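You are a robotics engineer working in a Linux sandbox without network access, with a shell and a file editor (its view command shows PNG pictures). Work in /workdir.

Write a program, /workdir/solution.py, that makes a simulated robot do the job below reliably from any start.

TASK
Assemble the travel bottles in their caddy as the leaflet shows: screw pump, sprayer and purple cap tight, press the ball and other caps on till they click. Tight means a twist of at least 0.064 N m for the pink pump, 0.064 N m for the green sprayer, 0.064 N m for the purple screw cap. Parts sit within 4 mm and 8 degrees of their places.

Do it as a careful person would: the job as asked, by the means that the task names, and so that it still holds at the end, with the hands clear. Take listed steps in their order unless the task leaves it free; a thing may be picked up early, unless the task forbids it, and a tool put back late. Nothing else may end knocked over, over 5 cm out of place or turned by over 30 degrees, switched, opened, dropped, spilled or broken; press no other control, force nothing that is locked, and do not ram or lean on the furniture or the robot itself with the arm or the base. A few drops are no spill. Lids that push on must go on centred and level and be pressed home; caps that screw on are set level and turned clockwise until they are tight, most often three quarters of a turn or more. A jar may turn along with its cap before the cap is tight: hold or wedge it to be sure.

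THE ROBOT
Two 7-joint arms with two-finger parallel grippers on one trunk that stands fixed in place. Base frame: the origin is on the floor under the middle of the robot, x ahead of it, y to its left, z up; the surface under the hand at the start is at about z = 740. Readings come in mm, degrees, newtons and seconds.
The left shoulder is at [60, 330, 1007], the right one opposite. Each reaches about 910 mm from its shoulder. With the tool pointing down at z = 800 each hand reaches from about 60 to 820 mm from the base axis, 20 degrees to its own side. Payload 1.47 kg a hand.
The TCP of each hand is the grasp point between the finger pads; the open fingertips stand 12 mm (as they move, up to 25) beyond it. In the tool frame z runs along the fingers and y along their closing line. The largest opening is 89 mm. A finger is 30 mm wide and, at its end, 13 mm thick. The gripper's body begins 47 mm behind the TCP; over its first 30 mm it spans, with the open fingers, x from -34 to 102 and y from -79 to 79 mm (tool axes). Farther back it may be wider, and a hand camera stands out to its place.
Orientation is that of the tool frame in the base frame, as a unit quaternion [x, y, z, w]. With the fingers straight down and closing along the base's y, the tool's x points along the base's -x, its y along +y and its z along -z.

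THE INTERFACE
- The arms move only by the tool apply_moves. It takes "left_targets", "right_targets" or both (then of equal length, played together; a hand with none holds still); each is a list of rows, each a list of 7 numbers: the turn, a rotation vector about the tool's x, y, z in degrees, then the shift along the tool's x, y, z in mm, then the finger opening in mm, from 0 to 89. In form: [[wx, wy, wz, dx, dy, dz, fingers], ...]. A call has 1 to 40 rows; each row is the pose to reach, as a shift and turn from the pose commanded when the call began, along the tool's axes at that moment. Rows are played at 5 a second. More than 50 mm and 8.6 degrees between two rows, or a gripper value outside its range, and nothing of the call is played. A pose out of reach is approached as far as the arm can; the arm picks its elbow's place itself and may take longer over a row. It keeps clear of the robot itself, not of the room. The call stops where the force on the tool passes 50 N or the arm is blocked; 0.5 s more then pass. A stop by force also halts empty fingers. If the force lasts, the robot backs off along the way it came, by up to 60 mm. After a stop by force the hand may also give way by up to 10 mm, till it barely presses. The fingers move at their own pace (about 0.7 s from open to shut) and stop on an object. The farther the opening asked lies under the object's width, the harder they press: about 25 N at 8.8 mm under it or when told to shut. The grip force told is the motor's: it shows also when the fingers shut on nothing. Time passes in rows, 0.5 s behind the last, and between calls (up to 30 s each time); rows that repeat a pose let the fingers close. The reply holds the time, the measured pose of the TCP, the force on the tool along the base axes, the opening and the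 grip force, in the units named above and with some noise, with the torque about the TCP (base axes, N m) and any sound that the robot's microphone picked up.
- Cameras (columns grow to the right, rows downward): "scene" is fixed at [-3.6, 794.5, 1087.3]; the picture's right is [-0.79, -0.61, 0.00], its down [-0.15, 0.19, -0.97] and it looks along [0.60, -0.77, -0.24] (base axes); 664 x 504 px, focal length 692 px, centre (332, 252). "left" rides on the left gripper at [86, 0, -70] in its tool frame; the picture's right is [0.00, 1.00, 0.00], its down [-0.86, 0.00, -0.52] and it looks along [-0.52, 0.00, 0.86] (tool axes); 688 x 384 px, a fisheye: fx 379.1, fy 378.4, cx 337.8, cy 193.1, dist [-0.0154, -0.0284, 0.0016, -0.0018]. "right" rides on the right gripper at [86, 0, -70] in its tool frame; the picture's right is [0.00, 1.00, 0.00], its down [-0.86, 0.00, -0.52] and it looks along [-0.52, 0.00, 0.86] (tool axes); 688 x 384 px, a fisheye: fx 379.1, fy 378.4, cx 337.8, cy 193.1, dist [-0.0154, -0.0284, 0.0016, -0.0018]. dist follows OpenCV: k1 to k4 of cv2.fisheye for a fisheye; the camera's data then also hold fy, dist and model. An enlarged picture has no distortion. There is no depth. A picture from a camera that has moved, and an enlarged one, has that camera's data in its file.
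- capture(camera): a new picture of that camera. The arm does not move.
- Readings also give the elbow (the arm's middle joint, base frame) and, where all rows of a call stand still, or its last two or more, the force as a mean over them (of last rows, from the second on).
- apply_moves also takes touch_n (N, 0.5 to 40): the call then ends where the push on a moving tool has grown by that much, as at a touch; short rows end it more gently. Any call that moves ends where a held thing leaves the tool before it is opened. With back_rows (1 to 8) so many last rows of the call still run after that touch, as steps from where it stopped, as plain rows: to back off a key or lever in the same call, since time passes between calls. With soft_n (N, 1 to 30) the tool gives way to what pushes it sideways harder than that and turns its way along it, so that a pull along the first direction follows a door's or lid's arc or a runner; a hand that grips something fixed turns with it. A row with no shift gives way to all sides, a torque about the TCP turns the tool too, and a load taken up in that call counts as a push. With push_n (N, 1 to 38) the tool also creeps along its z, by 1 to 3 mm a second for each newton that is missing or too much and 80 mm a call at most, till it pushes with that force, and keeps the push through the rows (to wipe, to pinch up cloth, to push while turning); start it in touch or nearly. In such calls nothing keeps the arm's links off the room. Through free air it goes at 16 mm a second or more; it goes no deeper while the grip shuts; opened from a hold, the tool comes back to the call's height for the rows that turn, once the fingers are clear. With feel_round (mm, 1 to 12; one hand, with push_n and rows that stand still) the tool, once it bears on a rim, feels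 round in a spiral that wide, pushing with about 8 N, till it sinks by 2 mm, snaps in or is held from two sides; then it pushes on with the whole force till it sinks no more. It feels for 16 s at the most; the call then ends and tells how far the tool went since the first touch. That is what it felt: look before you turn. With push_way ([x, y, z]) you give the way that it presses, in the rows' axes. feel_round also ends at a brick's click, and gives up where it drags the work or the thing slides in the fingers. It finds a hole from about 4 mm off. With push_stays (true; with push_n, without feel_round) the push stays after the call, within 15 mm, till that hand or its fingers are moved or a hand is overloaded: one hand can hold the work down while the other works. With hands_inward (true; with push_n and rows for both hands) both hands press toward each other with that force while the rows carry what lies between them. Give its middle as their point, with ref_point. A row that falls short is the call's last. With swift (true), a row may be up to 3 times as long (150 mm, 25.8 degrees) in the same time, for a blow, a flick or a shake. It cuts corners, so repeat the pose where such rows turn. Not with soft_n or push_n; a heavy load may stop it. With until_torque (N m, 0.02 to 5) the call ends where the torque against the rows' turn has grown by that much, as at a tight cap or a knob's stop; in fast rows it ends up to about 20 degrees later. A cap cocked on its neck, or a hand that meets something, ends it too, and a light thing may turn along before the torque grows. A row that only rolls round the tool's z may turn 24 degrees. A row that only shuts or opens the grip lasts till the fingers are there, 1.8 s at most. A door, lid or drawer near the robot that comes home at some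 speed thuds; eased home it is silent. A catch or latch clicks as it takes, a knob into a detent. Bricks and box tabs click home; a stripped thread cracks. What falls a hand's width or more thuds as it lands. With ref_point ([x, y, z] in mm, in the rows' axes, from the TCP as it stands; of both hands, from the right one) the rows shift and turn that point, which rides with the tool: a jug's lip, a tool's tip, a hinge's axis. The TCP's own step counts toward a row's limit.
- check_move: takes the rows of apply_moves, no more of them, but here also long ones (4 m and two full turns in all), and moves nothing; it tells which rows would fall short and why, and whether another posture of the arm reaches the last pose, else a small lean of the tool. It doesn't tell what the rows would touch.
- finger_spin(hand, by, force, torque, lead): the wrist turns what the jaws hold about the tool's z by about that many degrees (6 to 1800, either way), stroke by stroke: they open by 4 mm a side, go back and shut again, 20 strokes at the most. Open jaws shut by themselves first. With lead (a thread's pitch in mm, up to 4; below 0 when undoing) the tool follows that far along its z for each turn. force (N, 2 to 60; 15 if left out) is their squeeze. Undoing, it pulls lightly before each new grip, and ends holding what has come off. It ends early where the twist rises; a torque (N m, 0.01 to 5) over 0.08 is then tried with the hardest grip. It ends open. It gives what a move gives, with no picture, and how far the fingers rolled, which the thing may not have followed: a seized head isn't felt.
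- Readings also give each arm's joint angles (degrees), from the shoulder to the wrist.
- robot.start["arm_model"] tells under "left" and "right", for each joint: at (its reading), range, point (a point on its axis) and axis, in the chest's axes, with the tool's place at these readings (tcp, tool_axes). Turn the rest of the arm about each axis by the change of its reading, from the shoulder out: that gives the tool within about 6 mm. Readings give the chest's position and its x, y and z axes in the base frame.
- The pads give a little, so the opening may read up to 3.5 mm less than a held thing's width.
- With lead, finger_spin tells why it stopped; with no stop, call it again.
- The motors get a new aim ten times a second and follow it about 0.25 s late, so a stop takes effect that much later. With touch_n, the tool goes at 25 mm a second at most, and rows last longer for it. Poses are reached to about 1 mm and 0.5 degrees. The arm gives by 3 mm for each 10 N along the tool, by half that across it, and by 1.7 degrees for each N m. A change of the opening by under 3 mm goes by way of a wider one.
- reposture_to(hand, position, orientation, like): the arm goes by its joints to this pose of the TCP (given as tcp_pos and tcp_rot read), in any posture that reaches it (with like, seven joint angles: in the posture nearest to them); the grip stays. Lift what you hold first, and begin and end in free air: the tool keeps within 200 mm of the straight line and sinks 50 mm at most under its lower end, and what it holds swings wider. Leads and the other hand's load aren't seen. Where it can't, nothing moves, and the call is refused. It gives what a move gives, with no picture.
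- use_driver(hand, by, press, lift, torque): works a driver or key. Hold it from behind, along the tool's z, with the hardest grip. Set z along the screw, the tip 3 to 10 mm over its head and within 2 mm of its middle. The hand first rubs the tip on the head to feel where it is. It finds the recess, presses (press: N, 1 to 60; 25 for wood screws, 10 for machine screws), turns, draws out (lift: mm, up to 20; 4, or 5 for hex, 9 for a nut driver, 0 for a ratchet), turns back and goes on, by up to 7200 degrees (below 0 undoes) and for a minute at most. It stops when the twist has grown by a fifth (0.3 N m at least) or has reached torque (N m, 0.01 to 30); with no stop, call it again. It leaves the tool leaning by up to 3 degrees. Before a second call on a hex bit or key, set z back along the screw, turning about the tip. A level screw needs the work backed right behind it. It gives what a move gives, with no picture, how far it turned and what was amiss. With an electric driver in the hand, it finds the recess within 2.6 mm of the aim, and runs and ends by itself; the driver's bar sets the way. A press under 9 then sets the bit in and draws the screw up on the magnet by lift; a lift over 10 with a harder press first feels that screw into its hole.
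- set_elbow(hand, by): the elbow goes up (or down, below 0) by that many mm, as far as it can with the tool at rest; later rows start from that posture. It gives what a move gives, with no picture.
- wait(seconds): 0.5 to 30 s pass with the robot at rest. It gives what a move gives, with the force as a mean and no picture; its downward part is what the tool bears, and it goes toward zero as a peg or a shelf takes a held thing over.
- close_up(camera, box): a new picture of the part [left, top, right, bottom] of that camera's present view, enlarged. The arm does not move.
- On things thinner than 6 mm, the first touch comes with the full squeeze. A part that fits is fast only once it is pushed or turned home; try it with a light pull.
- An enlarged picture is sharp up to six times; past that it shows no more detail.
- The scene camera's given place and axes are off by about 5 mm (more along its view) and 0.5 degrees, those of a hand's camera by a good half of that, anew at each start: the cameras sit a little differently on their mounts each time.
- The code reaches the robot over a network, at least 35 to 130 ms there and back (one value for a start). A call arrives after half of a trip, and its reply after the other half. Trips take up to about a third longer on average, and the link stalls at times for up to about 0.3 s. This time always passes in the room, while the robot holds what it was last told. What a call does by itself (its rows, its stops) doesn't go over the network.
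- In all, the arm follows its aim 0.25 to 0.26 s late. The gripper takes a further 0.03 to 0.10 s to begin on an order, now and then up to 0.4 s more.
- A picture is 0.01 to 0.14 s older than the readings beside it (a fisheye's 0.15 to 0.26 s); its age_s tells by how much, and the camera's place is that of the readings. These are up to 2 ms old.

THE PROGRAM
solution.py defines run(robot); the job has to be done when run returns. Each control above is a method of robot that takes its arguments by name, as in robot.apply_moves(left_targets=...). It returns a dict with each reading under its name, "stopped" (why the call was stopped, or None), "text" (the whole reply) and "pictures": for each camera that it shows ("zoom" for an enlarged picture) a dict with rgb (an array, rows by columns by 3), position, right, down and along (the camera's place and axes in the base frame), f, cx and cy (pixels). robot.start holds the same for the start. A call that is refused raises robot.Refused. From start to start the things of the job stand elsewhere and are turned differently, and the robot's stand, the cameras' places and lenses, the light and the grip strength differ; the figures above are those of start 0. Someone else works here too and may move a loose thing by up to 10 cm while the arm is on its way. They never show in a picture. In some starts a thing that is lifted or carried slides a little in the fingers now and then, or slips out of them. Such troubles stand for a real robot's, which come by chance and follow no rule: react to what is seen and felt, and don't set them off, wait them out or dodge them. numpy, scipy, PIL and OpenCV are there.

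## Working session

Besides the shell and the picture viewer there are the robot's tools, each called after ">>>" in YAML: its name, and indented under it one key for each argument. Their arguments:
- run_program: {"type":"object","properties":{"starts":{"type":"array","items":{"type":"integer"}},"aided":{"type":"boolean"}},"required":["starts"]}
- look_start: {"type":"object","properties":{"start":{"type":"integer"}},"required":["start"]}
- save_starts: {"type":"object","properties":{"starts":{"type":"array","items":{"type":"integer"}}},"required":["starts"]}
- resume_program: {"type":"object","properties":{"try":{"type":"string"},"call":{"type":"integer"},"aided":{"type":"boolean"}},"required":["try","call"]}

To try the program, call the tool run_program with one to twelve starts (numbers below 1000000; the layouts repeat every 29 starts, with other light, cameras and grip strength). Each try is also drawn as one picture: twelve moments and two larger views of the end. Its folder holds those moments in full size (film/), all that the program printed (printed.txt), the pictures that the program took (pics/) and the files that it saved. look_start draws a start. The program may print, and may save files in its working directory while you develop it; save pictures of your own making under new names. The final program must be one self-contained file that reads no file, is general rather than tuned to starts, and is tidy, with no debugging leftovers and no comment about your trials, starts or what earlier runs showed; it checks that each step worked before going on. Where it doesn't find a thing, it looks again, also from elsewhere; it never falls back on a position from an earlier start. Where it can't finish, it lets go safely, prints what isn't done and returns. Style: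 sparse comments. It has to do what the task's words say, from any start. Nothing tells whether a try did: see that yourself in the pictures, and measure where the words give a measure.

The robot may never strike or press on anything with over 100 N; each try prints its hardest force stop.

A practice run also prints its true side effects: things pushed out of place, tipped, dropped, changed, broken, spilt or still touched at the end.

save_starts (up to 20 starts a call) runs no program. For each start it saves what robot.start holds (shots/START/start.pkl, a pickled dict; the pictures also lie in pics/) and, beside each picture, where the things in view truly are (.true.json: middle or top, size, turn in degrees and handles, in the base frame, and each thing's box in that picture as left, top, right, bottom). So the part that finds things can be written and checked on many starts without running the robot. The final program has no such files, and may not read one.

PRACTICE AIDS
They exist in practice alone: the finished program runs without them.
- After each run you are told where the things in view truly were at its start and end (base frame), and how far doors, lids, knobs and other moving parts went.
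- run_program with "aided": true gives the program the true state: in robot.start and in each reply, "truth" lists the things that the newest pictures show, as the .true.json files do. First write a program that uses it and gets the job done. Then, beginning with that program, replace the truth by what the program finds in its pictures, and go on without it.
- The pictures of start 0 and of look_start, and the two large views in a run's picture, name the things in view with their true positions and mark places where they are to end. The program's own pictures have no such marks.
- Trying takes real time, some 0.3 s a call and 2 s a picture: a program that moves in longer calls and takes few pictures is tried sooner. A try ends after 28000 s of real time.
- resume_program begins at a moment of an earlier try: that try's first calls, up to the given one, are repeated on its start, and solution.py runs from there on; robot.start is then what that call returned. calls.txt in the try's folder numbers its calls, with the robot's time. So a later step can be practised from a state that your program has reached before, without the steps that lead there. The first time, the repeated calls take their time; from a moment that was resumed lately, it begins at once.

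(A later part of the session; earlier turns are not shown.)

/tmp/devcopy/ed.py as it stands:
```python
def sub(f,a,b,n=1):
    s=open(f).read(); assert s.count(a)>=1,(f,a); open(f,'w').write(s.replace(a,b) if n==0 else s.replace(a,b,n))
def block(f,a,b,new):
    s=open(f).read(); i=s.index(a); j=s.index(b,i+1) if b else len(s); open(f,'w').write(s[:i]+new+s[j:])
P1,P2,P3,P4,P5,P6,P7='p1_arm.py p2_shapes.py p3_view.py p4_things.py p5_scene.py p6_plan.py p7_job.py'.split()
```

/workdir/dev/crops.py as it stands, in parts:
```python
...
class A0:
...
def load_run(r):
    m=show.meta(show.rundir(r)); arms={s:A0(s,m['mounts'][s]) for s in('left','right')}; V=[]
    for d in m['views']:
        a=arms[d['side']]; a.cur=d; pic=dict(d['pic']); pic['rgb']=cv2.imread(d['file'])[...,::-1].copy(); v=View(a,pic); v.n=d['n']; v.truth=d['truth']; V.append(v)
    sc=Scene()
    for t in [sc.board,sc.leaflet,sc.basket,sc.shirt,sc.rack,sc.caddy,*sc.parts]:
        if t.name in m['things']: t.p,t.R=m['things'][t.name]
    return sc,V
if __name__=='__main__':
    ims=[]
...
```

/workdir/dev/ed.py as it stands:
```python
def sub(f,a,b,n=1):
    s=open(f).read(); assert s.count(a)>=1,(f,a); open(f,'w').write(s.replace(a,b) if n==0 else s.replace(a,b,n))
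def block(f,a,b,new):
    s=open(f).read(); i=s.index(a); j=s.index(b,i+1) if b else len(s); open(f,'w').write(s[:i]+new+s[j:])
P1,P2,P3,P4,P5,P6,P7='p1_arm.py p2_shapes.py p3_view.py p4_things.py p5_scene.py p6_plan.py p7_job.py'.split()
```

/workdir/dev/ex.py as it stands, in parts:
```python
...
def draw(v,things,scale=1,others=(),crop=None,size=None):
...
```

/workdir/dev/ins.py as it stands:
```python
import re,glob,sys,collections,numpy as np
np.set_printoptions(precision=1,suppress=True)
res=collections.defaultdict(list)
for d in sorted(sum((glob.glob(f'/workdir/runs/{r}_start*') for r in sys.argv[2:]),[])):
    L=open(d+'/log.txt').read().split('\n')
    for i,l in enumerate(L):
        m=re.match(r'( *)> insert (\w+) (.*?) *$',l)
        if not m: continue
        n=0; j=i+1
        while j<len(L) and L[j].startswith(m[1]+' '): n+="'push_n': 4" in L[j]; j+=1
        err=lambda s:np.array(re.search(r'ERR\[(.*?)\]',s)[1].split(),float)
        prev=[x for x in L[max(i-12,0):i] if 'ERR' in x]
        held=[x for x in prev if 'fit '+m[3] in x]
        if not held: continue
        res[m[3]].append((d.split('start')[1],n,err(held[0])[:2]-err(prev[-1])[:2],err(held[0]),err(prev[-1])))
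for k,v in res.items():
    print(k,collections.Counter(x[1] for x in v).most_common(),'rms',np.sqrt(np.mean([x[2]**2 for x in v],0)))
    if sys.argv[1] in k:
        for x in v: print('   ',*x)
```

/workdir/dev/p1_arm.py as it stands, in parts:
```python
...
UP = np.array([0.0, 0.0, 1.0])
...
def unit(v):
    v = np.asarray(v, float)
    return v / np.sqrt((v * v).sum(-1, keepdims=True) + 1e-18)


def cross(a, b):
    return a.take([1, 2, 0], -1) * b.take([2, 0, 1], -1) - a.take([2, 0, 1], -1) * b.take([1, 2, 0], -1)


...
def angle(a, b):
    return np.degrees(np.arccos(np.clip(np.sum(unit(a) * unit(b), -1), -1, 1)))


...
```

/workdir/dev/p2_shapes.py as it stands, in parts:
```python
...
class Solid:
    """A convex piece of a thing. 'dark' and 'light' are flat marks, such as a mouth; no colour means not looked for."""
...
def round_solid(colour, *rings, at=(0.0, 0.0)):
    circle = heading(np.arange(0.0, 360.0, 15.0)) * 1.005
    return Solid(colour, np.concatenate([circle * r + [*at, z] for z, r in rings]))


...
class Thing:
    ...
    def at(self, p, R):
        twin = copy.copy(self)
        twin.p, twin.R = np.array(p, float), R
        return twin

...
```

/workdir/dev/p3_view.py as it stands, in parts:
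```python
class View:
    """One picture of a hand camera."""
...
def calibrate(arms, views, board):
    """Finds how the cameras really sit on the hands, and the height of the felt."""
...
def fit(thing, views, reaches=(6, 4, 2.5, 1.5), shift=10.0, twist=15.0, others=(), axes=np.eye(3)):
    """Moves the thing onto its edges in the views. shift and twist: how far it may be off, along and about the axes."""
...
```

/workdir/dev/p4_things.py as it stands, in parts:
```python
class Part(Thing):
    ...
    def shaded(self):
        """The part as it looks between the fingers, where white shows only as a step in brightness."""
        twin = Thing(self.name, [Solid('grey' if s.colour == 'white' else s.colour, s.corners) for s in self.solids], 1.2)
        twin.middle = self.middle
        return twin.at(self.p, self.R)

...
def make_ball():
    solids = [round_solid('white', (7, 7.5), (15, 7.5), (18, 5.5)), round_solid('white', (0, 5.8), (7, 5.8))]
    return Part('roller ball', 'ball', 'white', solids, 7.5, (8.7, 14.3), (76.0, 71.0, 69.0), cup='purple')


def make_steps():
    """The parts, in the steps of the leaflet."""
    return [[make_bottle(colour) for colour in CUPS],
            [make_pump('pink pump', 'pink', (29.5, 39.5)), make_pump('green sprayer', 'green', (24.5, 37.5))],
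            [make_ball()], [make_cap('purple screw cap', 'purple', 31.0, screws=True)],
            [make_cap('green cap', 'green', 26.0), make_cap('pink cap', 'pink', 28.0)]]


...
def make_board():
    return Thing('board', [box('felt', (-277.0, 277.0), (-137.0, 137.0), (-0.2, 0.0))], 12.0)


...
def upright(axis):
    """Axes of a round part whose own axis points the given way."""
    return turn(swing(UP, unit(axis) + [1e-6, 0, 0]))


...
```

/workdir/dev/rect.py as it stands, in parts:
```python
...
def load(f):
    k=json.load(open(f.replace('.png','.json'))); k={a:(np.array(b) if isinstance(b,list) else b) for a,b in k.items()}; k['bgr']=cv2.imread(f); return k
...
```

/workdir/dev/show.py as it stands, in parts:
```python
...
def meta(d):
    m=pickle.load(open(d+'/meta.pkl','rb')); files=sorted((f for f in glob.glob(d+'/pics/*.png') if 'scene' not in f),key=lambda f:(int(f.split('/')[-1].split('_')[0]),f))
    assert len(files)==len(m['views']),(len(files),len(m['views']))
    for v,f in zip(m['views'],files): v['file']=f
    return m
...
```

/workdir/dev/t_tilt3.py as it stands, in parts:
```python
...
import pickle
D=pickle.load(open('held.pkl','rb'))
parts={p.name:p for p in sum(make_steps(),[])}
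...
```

View /workdir/dev/v.png

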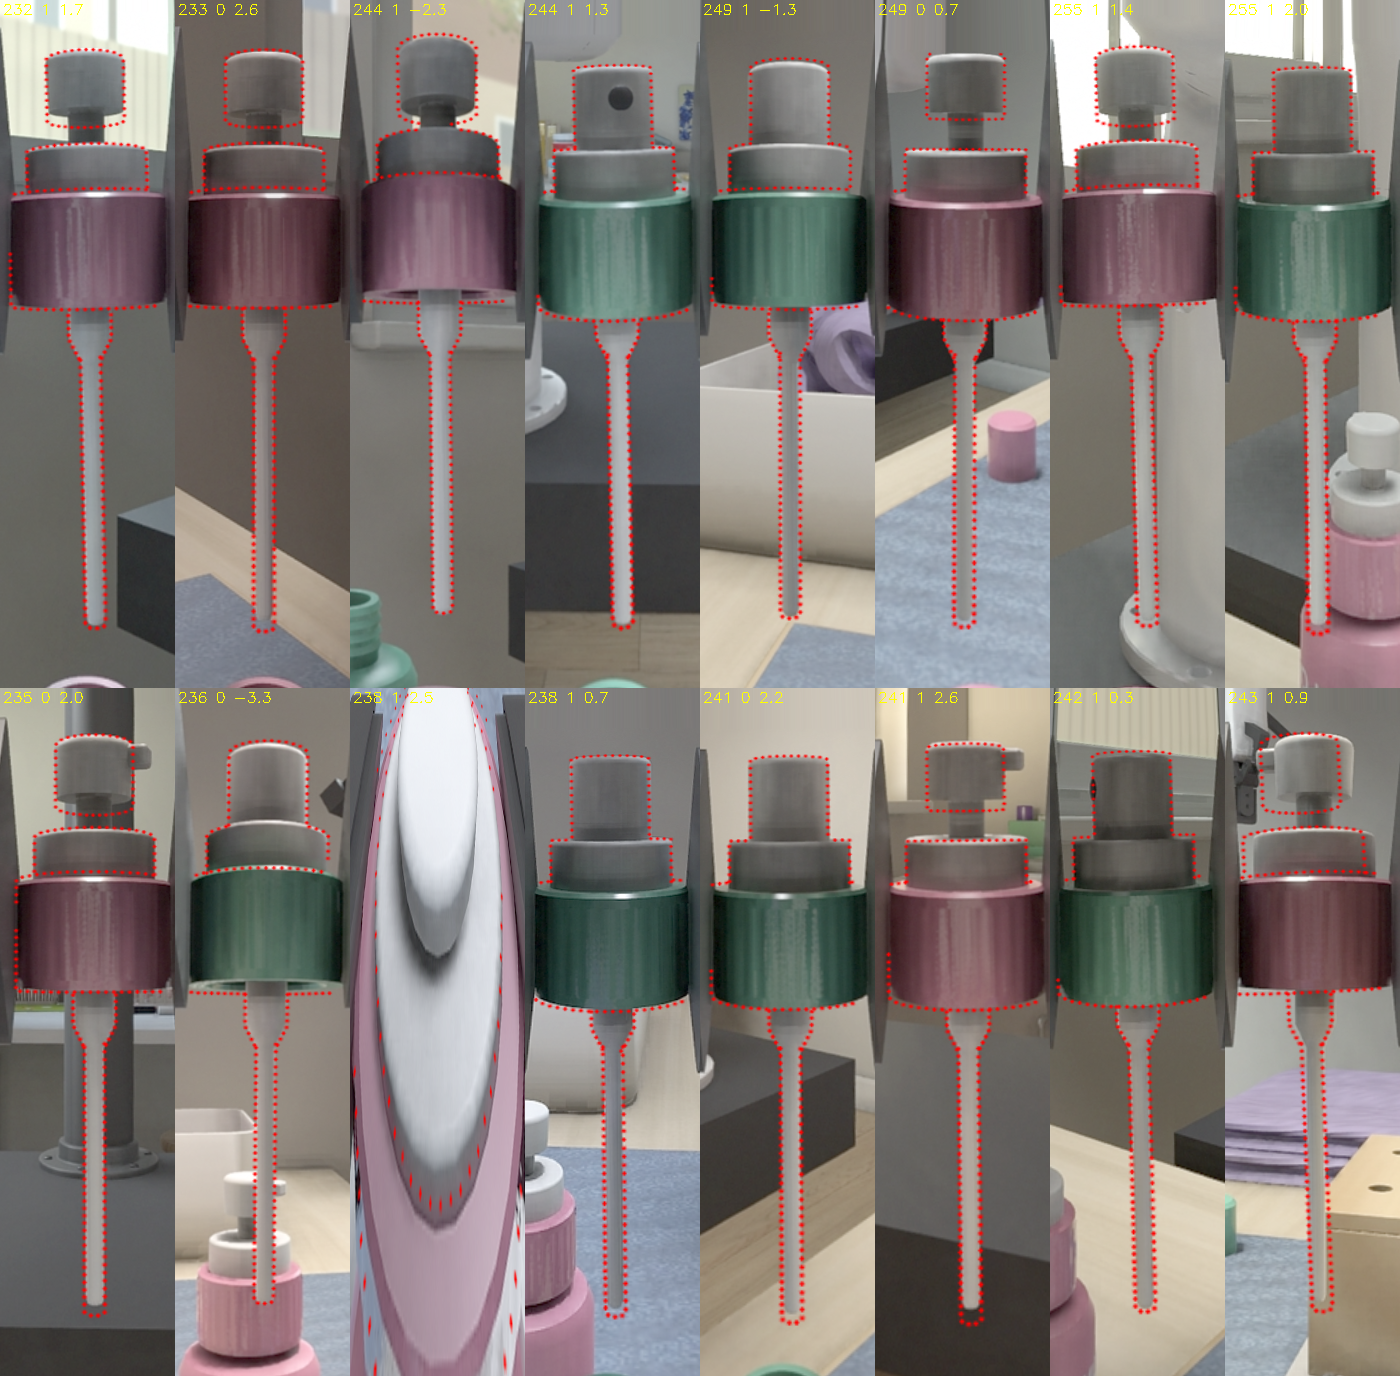

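```bash
cd /workdir/dev; python3 ins.py ball 030 031; grep -n "TROUBLE" /workdir/runs/031_start237/log.txt | cut -c1-150
```

```text
pink bottle [(1, 20)] rms [0.6 0.5]
purple bottle [(1, 20)] rms [0.6 0.6]
green bottle [(1, 20)] rms [0.6 0.7]
pink pump [(1, 19), (0, 3), (5, 1)] rms [1.2 1.5]
green sprayer [(1, 20), (0, 3)] rms [1.1 1.5]
roller ball [(1, 15), (3, 5), (16, 1)] rms [1.4 1. ]
    232 1 [-1.2  0. ] [-1.1 -0.3 -1.2] [ 0.1 -0.3 -0.5]
    233 3 [-2.2  0. ] [-1.2 -1.2 -1.7] [ 1.  -1.2 -1.2]
    234 3 [-2.2  1. ] [-2.4 -0.4 -1.4] [-0.2 -1.4 -0.8]
    244 1 [-1.  -0.4] [-1.6 -0.3 -1. ] [-0.6  0.1 -1.1]
    249 1 [ 0.  -0.5] [-1.8 -0.1 -1.8] [-1.8  0.4 -1.3]
    252 3 [0.5 1.8] [ 0.4 -0.3 -0.9] [-0.1 -2.1 -0.2]
    255 1 [0.1 0.9] [-0.  -0.1 -0.4] [-0.1 -1.  -0.2]
    259 3 [-1.4 -0.2] [-1.6 -2.2 -0.7] [-0.2 -2.  -1.1]
    235 1 [0.7 0.7] [-1.   1.  -0.2] [-1.7  0.3 -0.5]
    236 3 [-2.3  0.7] [-2.  -1.4 -0.4] [ 0.3 -2.1 -0.3]
    237 16 [-2.5  0.7] [-1.6 -0.5 -1. ] [ 0.9 -1.2 -0.6]
    237 1 [-0.2  0.6] [-1.   1.  -0.5] [-0.8  0.4 -0.6]
    238 1 [-2.2  0.2] [-2.1 -1.  -0.2] [ 0.1 -1.2 -0.4]
    239 1 [-1.7 -0.1] [-1.6 -0.5 -0.2] [ 0.1 -0.4 -0.5]
    240 1 [-1.4  0.5] [-0.9 -0.5 -0. ] [ 0.5 -1.   0. ]
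    241 1 [-0.4  2. ] [-1.3  0.8 -0.4] [-0.9 -1.2 -0.2]
    242 1 [0.8 1.8] [-0.2  1.3  0.5] [-1.  -0.5 -0.8]
    243 1 [-0.3  2. ] [-1.4  0.6 -0.3] [-1.1 -1.4 -0.1]
    245 1 [-1.5 -0.2] [-1.5 -1.7 -1.1] [ 0.  -1.5 -0.8]
    246 1 [-0.4 -0.2] [-0.7 -1.2 -1.4] [-0.3 -1.  -0.8]
    247 1 [-0.6  0.2] [-1.  -0.1 -1.5] [-0.4 -0.3 -0.9]
purple screw cap [(1, 20)] rms [0.8 1.1]
green cap [(1, 20)] rms [0.6 1. ]
pink cap [(1, 20), (0, 1)] rms [0.9 1. ]
284:    !! TROUBLE the pink pump cannot be put in place as it is held
873:   !! TROUBLE the roller ball did not go in
```

```bash
cd /workdir/dev; sed -n '770,873p' /workdir/runs/031_start237/log.txt | sed 's/  */ /g' | cut -c1-150 | awk 'NR<62 || NR%6==0'
```

```text
 fit purple bottle [529, 533, 548] like 0.69 moved [-0.2 -0.1 -0. ] p[ 470.9 -145.2 751.4] tilt 0.0 az -0 ERR[ 0.9 -1.2 -0.6] truetilt 0
 > insert right roller ball
 #549 r 1 t694 [ 471.2 -144.7 893.6] F [ 0.7 -0.3 -0.5] Tz 0.04 w 15.3 g 28.1 j [ 32 2 -8 128 0 51 0] 
 #550 r 2 t696 [ 470.5 -144.9 891.9] F [-1.6 -0.2 0. ] Tz 0.0 w 15.3 g 27.6 j [ 32 2 -8 128 1 50 -1] 
 #551 r 1 {'touch_n': 3.0} t697 [ 471. -144.5 864.2] F [ 0.4 0.1 -0.1] Tz 0.0 w 15.3 g 27.4 j [ 32 4 -8 130 1 45 -1] 
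 #552 r 2 t698 [ 470.2 -145.2 864.2] F [ 0. -0.2 -0.3] Tz 0.0 w 15.3 g 28.5 j [ 32 4 -8 130 1 45 -1] 
 #553 r 2 t699 [ 470.3 -145.1 864.3] F [0.3 0.1 0.7] Tz 0.02 w 15.3 g 27.8 j [ 32 4 -8 130 1 45 -1] 
 #554 r 2 t700 [ 470.3 -145.1 864.3] F [-0.3 0.3 -0.3] Tz -0.04 w 15.3 g 27.8 j [ 32 4 -8 130 1 45 -1] 
 #555 r 2 t701 [ 469.5 -145.9 864.4] F [ 0.6 0.4 -0.2] Tz 0.0 w 15.3 g 28.3 j [ 32 4 -8 130 1 45 -1] 
 #556 r 2 t702 [ 471.2 -145.6 864.2] F [-0.6 -0.2 0.4] Tz -0.01 w 15.3 g 28.0 j [ 32 4 -8 130 1 45 -1] 
 #557 r 16 {'push_n': 4.0} t706 [ 471. -145.5 860.7] F [-0.4 0.5 4.2] Tz 0.0 w 15.3 g 27.8 j [ 32 5 -8 130 1 44 -1] 
 #558 r 1 t707 [ 470.3 -146.5 861.8] F [-0.2 0.5 0.2] Tz 0.01 w 15.3 g 27.7 j [ 32 4 -8 130 1 45 -1] 
 #559 r 2 t708 [ 472.7 -144.6 864.6] F [-0.1 0.2 0.5] Tz 0.03 w 15.3 g 28.1 j [ 32 5 -8 130 1 45 -1] 
 #560 r 2 t708 [ 472.9 -144.8 864.7] F [-1.2 0.3 -0.6] Tz -0.01 w 15.3 g 27.8 j [ 32 5 -8 130 1 45 -1] 
 #561 r 2 t710 [ 473. -144.8 864.7] F [-0.7 -0.5 0. ] Tz -0.04 w 15.3 g 28.1 j [ 32 5 -8 130 1 45 -1] 
 #562 r 2 t710 [ 472.2 -145.4 864.9] F [ 0.2 -0.6 0.2] Tz -0.03 w 15.3 g 27.6 j [ 32 4 -8 130 1 45 -1] 
 #563 r 16 {'push_n': 4.0} t714 [ 472.8 -145.2 860.7] F [ 0.8 -0.3 2.9] Tz -0.01 w 15.3 g 27.8 j [ 32 5 -8 130 1 44 -1] 
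 #564 r 1 t715 [ 471.6 -146.2 861.6] F [ 0.3 -0.4 -0.7] Tz -0.03 w 15.3 g 28.5 j [ 32 5 -8 130 1 45 -1] 
 #565 r 2 t716 [ 470.1 -143.3 864.7] F [ 0.2 0.2 -0.4] Tz -0.01 w 15.3 g 28.2 j [ 32 4 -8 130 1 45 -1] 
 #566 r 2 t717 [ 469.8 -144.2 864.6] F [-0.6 -0.4 -0.1] Tz 0.01 w 15.3 g 28.0 j [ 32 4 -8 130 1 45 -1] 
 #567 r 16 {'push_n': 4.0} t721 [ 470.6 -143.7 860.6] F [-0.9 -0.4 4.3] Tz 0.01 w 15.3 g 28.3 j [ 32 5 -8 130 1 45 -1] 
 #568 r 1 t722 [ 469.5 -144.4 862. ] F [-0.2 -0.1 0.4] Tz -0.03 w 15.3 g 28.3 j [ 32 5 -8 130 1 45 -1] 
 #569 r 2 t723 [ 470.3 -146.7 864.1] F [-0.1 -0.7 0.4] Tz 0.0 w 15.3 g 27.5 j [ 32 4 -8 130 1 46 -1] 
 #570 r 2 t724 [ 470.3 -146.5 864.1] F [-0.6 0. -0.2] Tz 0.02 w 15.3 g 27.9 j [ 32 4 -8 130 1 46 -1] 
 #571 r 2 t725 [ 471.7 -146.7 865.2] F [ 0.2 0.4 -0.4] Tz -0.02 w 15.3 g 27.3 j [ 32 4 -8 130 1 46 -1] 
 #572 r 2 t726 [ 471.7 -146.7 865.3] F [-0.3 0.6 0.1] Tz -0.03 w 15.3 g 27.8 j [ 32 4 -8 130 1 46 -1] 
 #573 r 2 t727 [ 471.8 -146.6 864.1] F [ 0.1 -0.6 0.7] Tz 0.02 w 15.3 g 28.3 j [ 32 5 -8 130 1 46 -1] 
 #574 r 16 {'push_n': 4.0} t730 [ 472. -146.6 860.9] F [ 0.2 -0.2 3.4] Tz -0.01 w 15.3 g 28.6 j [ 32 5 -8 130 1 45 -1] 
 #575 r 1 t731 [ 470.9 -147.6 861.8] F [-0.3 -0.2 -0.1] Tz -0.02 w 15.3 g 28.3 j [ 32 5 -8 130 1 45 -1] 
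 #576 r 2 t732 [ 471.8 -142.7 864.1] F [ 0.4 0.2 -0.7] Tz 0.01 w 15.3 g 28.0 j [ 32 5 -8 130 1 46 -1] 
 #577 r 2 t733 [ 471.8 -143.1 864.2] F [ 0.1 -0.6 -0.2] Tz -0.02 w 15.3 g 27.8 j [ 32 5 -8 130 1 46 -1] 
 #578 r 2 t734 [ 470.8 -144. 864.2] F [ 0. 0.1 -0.2] Tz 0.0 w 15.3 g 27.9 j [ 32 5 -8 130 1 46 -1] 
 #579 r 2 t735 [ 470.8 -143.9 864.1] F [0.1 0.3 0.7] Tz 0.0 w 15.3 g 27.5 j [ 32 5 -8 130 1 46 -1] 
 #580 r 2 t736 [ 471.5 -143.1 865. ] F [-0.4 -0.3 0.5] Tz -0.02 w 15.3 g 27.5 j [ 32 5 -8 130 1 46 -1] 
 #581 r 16 {'push_n': 4.0} t740 [ 473. -143.2 860.7] F [-0.2 -0.2 4.2] Tz 0.03 w 15.3 g 27.5 j [ 32 5 -8 130 1 45 -1] 
 #582 r 1 t741 [ 471.4 -143.3 861.5] F [ 0.5 -0.8 0.6] Tz 0.01 w 15.3 g 28.2 j [ 32 5 -7 130 1 45 -1] 
 #583 r 2 t742 [ 468.9 -146. 864.1] F [-0.2 0.6 -0.2] Tz 0.0 w 15.3 g 27.2 j [ 32 4 -8 130 1 45 -1] 
 #584 r 2 t743 [ 470.1 -146.7 865.2] F [ 0.1 -0.4 -0.4] Tz -0.02 w 15.3 g 28.2 j [ 32 4 -8 130 1 46 -1] 
 #585 r 2 t744 [ 469. -145.8 864. ] F [ 0.3 -0.3 0.5] Tz -0.02 w 15.3 g 28.2 j [ 32 4 -8 130 1 45 -1] 
 #586 r 2 t745 [ 469.1 -145.9 864.1] F [0.2 0. 0.3] Tz -0.02 w 15.3 g 28.0 j [ 32 4 -8 130 1 45 -1] 
 #587 r 2 t746 [ 470. -146.4 865.1] F [ 0.1 -0.2 -0.3] Tz -0.01 w 15.3 g 28.0 j [ 32 4 -8 130 1 46 -1] 
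 #588 r 16 {'push_n': 4.0} t749 [ 470.9 -146.4 860.7] F [1. 0.6 3.6] Tz 0.03 w 15.3 g 27.7 j [ 32 5 -8 130 1 45 -1] 
 #589 r 1 t750 [ 469.5 -147. 861.8] F [0. 0.1 0.3] Tz 0.01 w 15.3 g 27.8 j [ 32 4 -8 130 1 45 -1] 
 #590 r 2 t751 [ 473.7 -145.7 864.4] F [-0.5 -0.4 0.3] Tz 0.01 w 15.3 g 28.4 j [ 32 5 -8 129 1 46 -1] 
 #591 r 2 t752 [ 474.3 -144.8 864.4] F [-0.7 0.7 0.8] Tz -0.01 w 15.3 g 28.2 j [ 32 5 -7 129 1 46 -1] 
 #592 r 16 {'push_n': 4.0} t756 [ 476. -144.5 860.5] F [-0.3 -0.4 4.7] Tz 0.02 w 15.3 g 27.9 j [ 31 6 -7 129 1 45 -1] 
 #593 r 1 t757 [ 474.9 -144.5 861.7] F [0.5 0.3 0.3] Tz -0.02 w 15.3 g 28.1 j [ 31 6 -7 129 1 45 -1] 
 #594 r 2 t758 [ 469.3 -143. 864.1] F [ 0. -0.2 0.8] Tz -0.03 w 15.3 g 27.7 j [ 32 4 -7 130 1 46 0] 
 #595 r 2 t759 [ 470.4 -142.3 864.1] F [-0.2 -0.5 -0.2] Tz 0.0 w 15.3 g 28.0 j [ 32 5 -7 130 1 46 0] 
 #596 r 2 t760 [ 469.4 -141.6 864.3] F [0.2 0. 0.5] Tz 0.02 w 15.3 g 27.8 j [ 32 4 -7 130 1 46 0] 
 #597 r 16 {'push_n': 4.0} t763 [ 470.9 -141.3 860.6] F [-0.7 0.3 3.8] Tz 0.01 w 15.3 g 27.8 j [ 32 5 -7 130 1 45 0] 
 #598 r 1 t764 [ 468.8 -141.6 861.5] F [-0.5 0.2 -0.6] Tz 0.02 w 15.3 g 28.5 j [ 32 5 -7 130 1 45 0] 
 #599 r 2 t765 [ 469.1 -147.2 864.4] F [-0.1 -0.1 -0.9] Tz 0.0 w 15.3 g 28.2 j [ 31 4 -7 130 1 46 -1] 
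 #600 r 2 t766 [ 468.8 -147. 864.7] F [ 0.4 -0.2 -0.5] Tz 0.03 w 15.3 g 28.3 j [ 31 4 -7 130 1 46 -1] 
 #601 r 2 t767 [ 468.8 -147. 864.8] F [ 0. -0.4 0.1] Tz 0.01 w 15.3 g 27.7 j [ 31 4 -7 130 1 46 -1] 
 #602 r 2 t768 [ 468.8 -147. 864.8] F [ 0.1 0.2 -0.1] Tz -0.01 w 15.3 g 27.6 j [ 31 4 -7 130 1 46 -1] 
 #603 r 2 t769 [ 467.7 -147.7 864.5] F [ 1. -1. 0.5] Tz -0.06 w 15.3 g 27.4 j [ 31 4 -7 131 1 45 -1] 
 #604 r 16 {'push_n': 4.0} t773 [ 468.7 -147.4 860.9] F [-0.4 -0.3 5. ] Tz 0.05 w 15.3 g 28.2 j [ 31 4 -7 131 1 44 -1] 
 #605 r 1 t774 [ 467.9 -146.9 861.4] F [-0.2 0.9 -0.4] Tz 0.04 w 15.3 g 27.9 j [ 31 4 -7 131 1 45 -1] 
 #606 r 2 t775 [ 473.1 -148.6 865.1] F [-0.6 0.6 -0.9] Tz 0.01 w 15.3 g 27.7 j [ 31 4 -7 130 1 46 -1] 
 #607 r 2 t776 [ 473.6 -147.6 864.4] F [-0.6 -0.4 0.4] Tz 0.02 w 15.3 g 27.7 j [ 31 5 -7 130 1 46 -1] 
 #612 r 2 t783 [ 471.6 -142.6 865.3] F [ 0.4 0. -0.2] Tz 0.01 w 15.3 g 28.3 j [ 31 5 -7 130 1 46 0] 
 #618 r 2 t792 [ 467.7 -145.6 865.2] F [-0.3 -0.1 -0.4] Tz -0.01 w 15.3 g 27.8 j [ 31 4 -7 130 1 46 0] 
 #624 r 2 t800 [ 471.9 -149.1 864. ] F [0.4 0.5 0.1] Tz 0.03 w 15.3 g 28.2 j [ 31 4 -7 130 1 46 -1] 
 #630 r 2 t809 [ 472.9 -144.4 863.9] F [ 0.2 0.2 -0.1] Tz -0.02 w 15.3 g 27.8 j [ 31 5 -7 129 1 46 -1] 
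 #636 r 1 t817 [ 473. -143.9 861.7] F [-0.4 -0.5 0.5] Tz 0.04 w 15.3 g 27.6 j [ 31 5 -6 129 1 45 -1] 
 #642 r 16 {'push_n': 4.0} t826 [ 468.4 -143.1 859.9] F [ 0.3 -0.6 -0.1] Tz 0.0 w 15.3 g 27.6 j [ 31 5 -6 130 1 45 0] 
 #648 r 16 {'push_n': 4.0} t835 [ 470.6 -148.8 860.6] F [-0.8 -0.9 4.9] Tz 0.0 w 15.3 g 28.3 j [ 30 4 -6 131 1 44 -1] 
```

```bash
cd /workdir/dev; cat > t_held.py <<'E'
from crops import *
import re,glob,pickle
out=[]
err=lambda s:np.array(re.search(r'ERR\[(.*?)\]',s)[1].split(),float)
for d in sorted(glob.glob('/workdir/runs/03*_start*')):
    L=open(d+'/log.txt').read().split('\n'); sc,V=None,None
    for i,l in enumerate(L):
        m=re.match(r' *> check_load (\w+) v(\d+)',l)
        if not m: continue
        k=re.match(r' *fit (.*?) \[.*?like (\S+) moved \[(.*?)\] p\[(.*?)\] tilt (\S+) az (\S+) .*truetilt (\S+)',L[i+1])
        ins=[j for j in range(i,min(i+10,len(L))) if '> insert' in L[j]]
        if not k or not ins: continue
        if sc is None: sc,V=load_run(d.split('/')[-1])
        v=[x for x in V if x.n==int(m[2])][0]
        mv=np.array(k[3].split(),float); p=np.array(k[4].split(),float)-mv; t,az=0,0
        vv={a:b for a,b in vars(v).items() if a not in('arm','rgb','mask','layers')}
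        out.append(dict(run=d.split('start')[1],name=k[1],p=p,axis=UP,true=int(k[7]),view=vv,png=cv2.imencode('.png',v.rgb)[1],mask=cv2.imencode('.png',v.mask)[1],mount=v.arm.mount,cast=v.arm.cast,err=err(L[i+1])-mv,ref=err(L[ins[0]-1]),like=float(k[2])))
pickle.dump(out,open('held.pkl','wb')); print(len(out))
E
python3 t_held.py
sed -i "s/'pink', (29.5, 39.5)/'pink', (31.0, 39.5)/" p4_things.py
cat > t_held2.py <<'E'
from crops import *
import pickle
D=pickle.load(open('held.pkl','rb'))
parts={p.name:p for p in sum(make_steps(),[])}
def mk(d):
    v=View.__new__(View); vars(v).update(d['view']); v.rgb=cv2.imdecode(d['png'],1); v.mask=cv2.imdecode(d['mask'],0); v.layers={}; v.arm=A0('x',(d['mount'],d['cast'])); return v,parts[d['name']].at(d['p'],upright(d['axis']))
def test(kind,reaches,shift,twist,show=False):
    res=[]; ims=[]
    for d in D:
        if parts[d['name']].kind!=kind or d['true']>10: continue
        v,q=mk(d); s=q.shaded()
        sc=fit(s,[v],reaches,shift,twist,axes=v.R)
        e0=(d['err']-d['ref'])*[1,1,0]; e1=e0+(s.centre-q.centre)*[1,1,0]
        ax=np.array([unit(cross(v.R[:,1],UP)),v.R[:,1]])
        res.append([*ax@e0,*ax@e1,d['true'],angle(s.axis,UP),sc])
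        if show:
            im=draw(v,[s],1,crop=(q.centre,22),size=220); cv2.putText(im,'%s %.1f %.1f %.2f'%(d['run'],res[-1][0],res[-1][2],sc),(2,14),0,.5,(0,255,255),1); ims.append(im)
    r=np.array(res); rms=lambda x:np.sqrt(np.mean(x**2,0))
    print(kind,reaches,shift,twist,'before',r[:,:2].mean(0),rms(r[:,:2]),'after',r[:,2:4].mean(0),rms(r[:,2:4]),'max',abs(r[:,2:4]).max(0),'tilt',rms(r[:,4]).round(2),rms(r[:,4]-r[:,5]).round(2),'score',np.percentile(r[:,6],[0,10,50]))
    if show: cat('/workdir/dev/v.png',ims[:21],7,1)
if __name__=='__main__':
    test('ball',(3,2,1.5,1),(1.5,0.4,0.2),(2,1,2),True)
    for kind in 'ball','cap','bottle','pump':
        test(kind,(3,2,1.5,1),(1.0,0.3,0.2),(2,1,2))
        test(kind,(3,2,1.5,1),(0.3,0.3,0.3),(2,1,2))
        test(kind,(3,2,1.5,1),(0.3,0.15,0.15),(1,0.5,1))
E
python3 t_held2.py
```

```text
188
ball (3, 2, 1.5, 1) (1.5, 0.4, 0.2) (2, 1, 2) before [ 1.06 -1.01] [1.24 1.26] after [-0.43 -0.83] [0.96 1.08] max [2.01 1.87] tilt 0.82 1.63 score [0.45 0.5  0.58]
ball (3, 2, 1.5, 1) (1.0, 0.3, 0.2) (2, 1, 2) before [ 1.06 -1.01] [1.24 1.26] after [-0.3  -0.91] [0.87 1.14] max [1.69 1.91] tilt 0.82 1.67 score [0.46 0.51 0.57]
ball (3, 2, 1.5, 1) (0.3, 0.3, 0.3) (2, 1, 2) before [ 1.06 -1.01] [1.24 1.26] after [ 0.73 -0.88] [1.   1.12] max [1.96 1.92] tilt 0.82 1.46 score [0.48 0.51 0.59]
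ball (3, 2, 1.5, 1) (0.3, 0.15, 0.15) (1, 0.5, 1) before [ 1.06 -1.01] [1.24 1.26] after [ 0.69 -0.98] [0.97 1.23] max [1.86 2.03] tilt 0.82 0.66 score [0.47 0.5  0.6 ]
cap (3, 2, 1.5, 1) (1.0, 0.3, 0.2) (2, 1, 2) before [ 0.16 -0.96] [0.8  1.18] after [ 0.49 -0.54] [1.09 0.82] max [3.29 1.86] tilt 0.42 1.7 score [0.33 0.42 0.52]
cap (3, 2, 1.5, 1) (0.3, 0.3, 0.3) (2, 1, 2) before [ 0.16 -0.96] [0.8  1.18] after [ 0.32 -0.55] [0.83 0.84] max [2.59 2.26] tilt 0.42 1.69 score [0.33 0.39 0.52]
cap (3, 2, 1.5, 1) (0.3, 0.15, 0.15) (1, 0.5, 1) before [ 0.16 -0.96] [0.8  1.18] after [ 0.31 -0.84] [0.83 1.09] max [2.12 2.56] tilt 0.42 0.66 score [0.17 0.39 0.52]
bottle (3, 2, 1.5, 1) (1.0, 0.3, 0.2) (2, 1, 2) before [ 0.04 -0.95] [0.61 1.15] after [ 0.38 -0.29] [0.91 0.58] max [3.65 1.46] tilt 0.41 0.7 score [0.41 0.49 0.59]
bottle (3, 2, 1.5, 1) (0.3, 0.3, 0.3) (2, 1, 2) before [ 0.04 -0.95] [0.61 1.15] after [ 0.22 -0.3 ] [0.67 0.59] max [1.97 1.46] tilt 0.41 0.66 score [0.42 0.49 0.59]
bottle (3, 2, 1.5, 1) (0.3, 0.15, 0.15) (1, 0.5, 1) before [ 0.04 -0.95] [0.61 1.15] after [ 0.23 -0.68] [0.64 0.93] max [1.58 1.84] tilt 0.41 0.94 score [0.38 0.42 0.58]
pump (3, 2, 1.5, 1) (1.0, 0.3, 0.2) (2, 1, 2) before [-0.68 -0.81] [1.53 1.21] after [-0.98 -0.03] [1.88 0.87] max [4.29 2.18] tilt 2.32 1.18 score [0.53 0.62 0.72]
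pump (3, 2, 1.5, 1) (0.3, 0.3, 0.3) (2, 1, 2) before [-0.68 -0.81] [1.53 1.21] after [-0.58 -0.02] [1.47 0.87] max [3.91 2.2 ] tilt 2.32 1.1 score [0.52 0.63 0.73]
pump (3, 2, 1.5, 1) (0.3, 0.15, 0.15) (1, 0.5, 1) before [-0.68 -0.81] [1.53 1.21] after [-0.74 -0.28] [1.61 0.9 ] max [4.18 1.8 ] tilt 2.32 1.3 score [0.52 0.62 0.72]
```

View /workdir/dev/v.png

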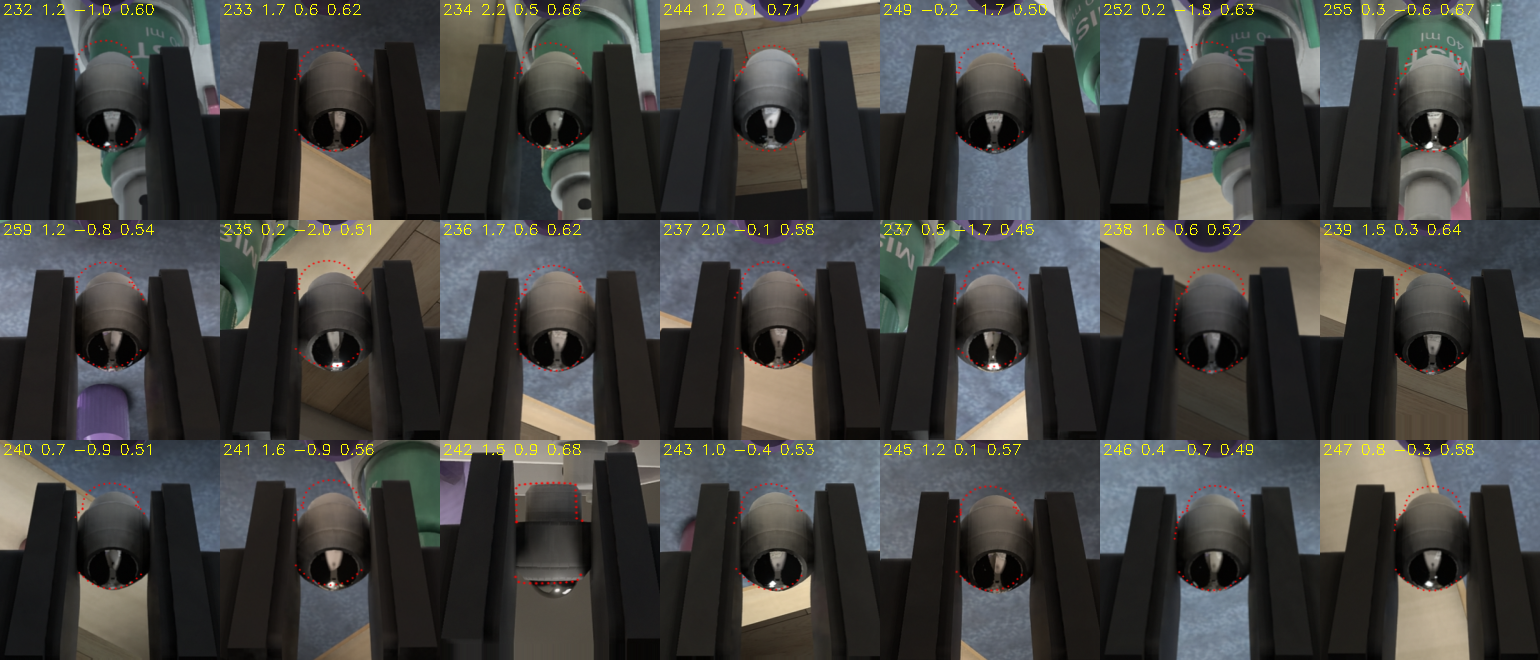

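```bash
cd /workdir/dev; cat > t_held3.py <<'E'
from t_held2 import *
R=[]
for d in D:
    if d['true']>2: continue
    v,q=mk(d); ax=np.array([unit(cross(v.R[:,1],UP)),v.R[:,1]])
    s=q.shaded(); fit(s,[v],(3,2,1.5,1),(0.3,2,0.3),(0.3,0.3,0.3),axes=v.R)
    R.append([*ax@d['err'],*ax@d['ref'],*d['err'][:2],*d['ref'][:2],(s.centre-q.centre)@v.R[:,1],*d['mount'],v.p[1]>0])
R=np.array(R); print(R.mean(0)); print(R.std(0))
E
python3 t_held3.py; python3 - <<'E'
import pickle,glob,numpy as np
np.set_printoptions(precision=2,suppress=True)
M={'left':[],'right':[]}
for d in sorted(glob.glob('/workdir/runs/03*_start*')):
    m=pickle.load(open(d+'/meta.pkl','rb'))
    for s in M: M[s].append(m['mounts'][s][0])
for s in M: print(s,np.mean(M[s],0),np.std(M[s],0))
E
```

```text
[ 0.45 -0.04  0.35  0.89 -0.34  0.02 -0.47 -0.81  0.88 -0.47  0.76 -0.37 -0.01 -0.06  0.01  0.74]
[0.78 0.33 0.72 0.63 0.63 0.64 0.72 0.64 0.47 2.   1.4  3.12 0.17 0.18 0.21 0.44]
left [-0.42  0.89 -0.42 -0.01 -0.11 -0.  ] [2.01 1.36 3.08 0.16 0.16 0.22]
right [-0.79  0.88 -0.19  0.01  0.02 -0.06] [1.87 1.95 3.22 0.17 0.18 0.2 ]
```

```bash
cd /workdir/dev; cat > t_cal2.py <<'E'
from crops import *
import glob,pickle
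dl=float(sys.argv[1]); out={}
for d in sorted(glob.glob('/workdir/runs/03*_start*')):
    r=d.split('/')[-1]; m=show.meta(d); arms={s:A0(s,(np.zeros(6),m['mounts'][s][1])) for s in('left','right')}; V=[]
    for e in [e for e in m['views'] if e['n']>0][:12]:
        a=arms[e['side']]; a.cur=e; pic=dict(e['pic']); pic['rgb']=cv2.imread(e['file'])[...,::-1].copy(); v=View(a,pic); v.centre=v.centre+dl; V.append(v)
        assert v.dist is not None
    board=make_board().at(*m['things']['board']); board.p[2]=748
    calibrate(list(arms.values()),V,board)
    out[r.split('start')[1]]=(arms['left'].mount,arms['right'].mount,board.p[2])
pickle.dump(out,open('cal%s.pkl'%sys.argv[1],'wb'))
M=np.array([x for o in out.values() for x in o[:2]]); print(dl,M.mean(0),M.std(0),np.mean([o[2] for o in out.values()]),np.std([o[2] for o in out.values()]))
E
(python3 t_cal2.py -0.5 & python3 t_cal2.py -1; wait); python3 t_cal2.py 0;  cat /workdir/start0/pics/000_left.json
```

```text
-0.5 [-0.52  0.95 -0.13  0.08  0.02  0.01] [1.95 1.69 3.15 0.17 0.19 0.21] 747.2883428518855 0.38153850719885585
-1.0 [-0.45  1.03  0.02  0.16  0.09  0.05] [1.96 1.7  3.16 0.17 0.19 0.21] 747.2082041464699 0.38720327495413565
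0.0 [-0.6   0.88 -0.31  0.   -0.05 -0.03] [1.96 1.68 3.15 0.16 0.18 0.21] 747.3954809738381 0.38321364164047683
{"position": [308.1, 242.2, 1140.8], "right": [-0.0006, 1.0, 0.0009], "down": [0.8542, 0.0001, 0.52], "along": [0.52, 0.0011, -0.8542], "f": 379.1, "cx": 337.8, "cy": 193.1, "fy": 378.4, "dist": [-0.0154, -0.0284, 0.0016, -0.0018], "model": "fisheye", "age_s": 0.171}
```

```bash
cd /workdir/dev; python3 - <<'E'
from ed import *
sub(P4,'''    solids = [round_solid('white', (7, 7.5), (15, 7.5), (18, 5.5)), round_solid('white', (0, 5.8), (7, 5.8))]
''','''    solids = [round_solid('white', (7, 7.5), (15, 7.5), (18, 5.5)), round_solid('white', (0, 5.0), (2, 5.8), (7, 5.8)),
              round_solid(None, (18, 4.7), (19.8, 3.3), (21, 0.8))]
''')
sub(P4,"Solid('grey' if s.colour == 'white' else s.colour, s.corners)","Solid('grey' if s.colour in ('white', None) else s.colour, s.corners)")
E
cat > t_held4.py <<'E'
from t_held2 import *
import t_held2
for d in D: d['p']=d['p']+0.88*d['view']['R'][:,1]; d['ref']=d['ref']-0.88*d['view']['R'][:,1]
test('ball',(3,2,1.5,1),(1.5,0.4,0.2),(1,0.5,1),True)
for sh in (0.3,0.6,1.0):
  for kind in 'ball','cap','bottle': test(kind,(3,2,1.5,1),(sh,0.4,0.2),(0.5,0.5,0.5))
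E
python3 t_held4.py
```

```text
ball (3, 2, 1.5, 1) (1.5, 0.4, 0.2) (1, 0.5, 1) before [ 1.06 -0.13] [1.24 0.75] after [ 0.15 -0.18] [0.81 0.6 ] max [1.24 1.21] tilt 0.82 0.71 score [0.61 0.63 0.71]
ball (3, 2, 1.5, 1) (0.3, 0.4, 0.2) (0.5, 0.5, 0.5) before [ 1.06 -0.13] [1.24 0.75] after [ 0.66 -0.2 ] [0.92 0.6 ] max [1.65 1.11] tilt 0.82 0.77 score [0.6  0.64 0.71]
cap (3, 2, 1.5, 1) (0.3, 0.4, 0.2) (0.5, 0.5, 0.5) before [ 0.16 -0.08] [0.8 0.7] after [0.34 0.  ] [0.84 0.63] max [2.26 2.59] tilt 0.42 0.38 score [0.32 0.4  0.53]
bottle (3, 2, 1.5, 1) (0.3, 0.4, 0.2) (0.5, 0.5, 0.5) before [ 0.04 -0.07] [0.61 0.65] after [ 0.25 -0.06] [0.66 0.47] max [1.79 1.55] tilt 0.41 0.46 score [0.45 0.5  0.58]
ball (3, 2, 1.5, 1) (0.6, 0.4, 0.2) (0.5, 0.5, 0.5) before [ 1.06 -0.13] [1.24 0.75] after [ 0.34 -0.2 ] [0.79 0.6 ] max [1.38 1.14] tilt 0.82 0.78 score [0.61 0.63 0.72]
cap (3, 2, 1.5, 1) (0.6, 0.4, 0.2) (0.5, 0.5, 0.5) before [ 0.16 -0.08] [0.8 0.7] after [0.47 0.  ] [1.02 0.61] max [3.01 2.57] tilt 0.42 0.4 score [0.32 0.4  0.52]
bottle (3, 2, 1.5, 1) (0.6, 0.4, 0.2) (0.5, 0.5, 0.5) before [ 0.04 -0.07] [0.61 0.65] after [ 0.35 -0.06] [0.8  0.47] max [2.9  1.55] tilt 0.41 0.47 score [0.45 0.5  0.58]
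ball (3, 2, 1.5, 1) (1.0, 0.4, 0.2) (0.5, 0.5, 0.5) before [ 1.06 -0.13] [1.24 0.75] after [ 0.19 -0.18] [0.82 0.6 ] max [1.32 1.18] tilt 0.82 0.77 score [0.6  0.63 0.71]
cap (3, 2, 1.5, 1) (1.0, 0.4, 0.2) (0.5, 0.5, 0.5) before [ 0.16 -0.08] [0.8 0.7] after [0.5 0. ] [1.09 0.6 ] max [3.32 2.57] tilt 0.42 0.4 score [0.32 0.4  0.52]
bottle (3, 2, 1.5, 1) (1.0, 0.4, 0.2) (0.5, 0.5, 0.5) before [ 0.04 -0.07] [0.61 0.65] after [ 0.38 -0.06] [0.87 0.47] max [3.35 1.55] tilt 0.41 0.48 score [0.45 0.5  0.58]
```

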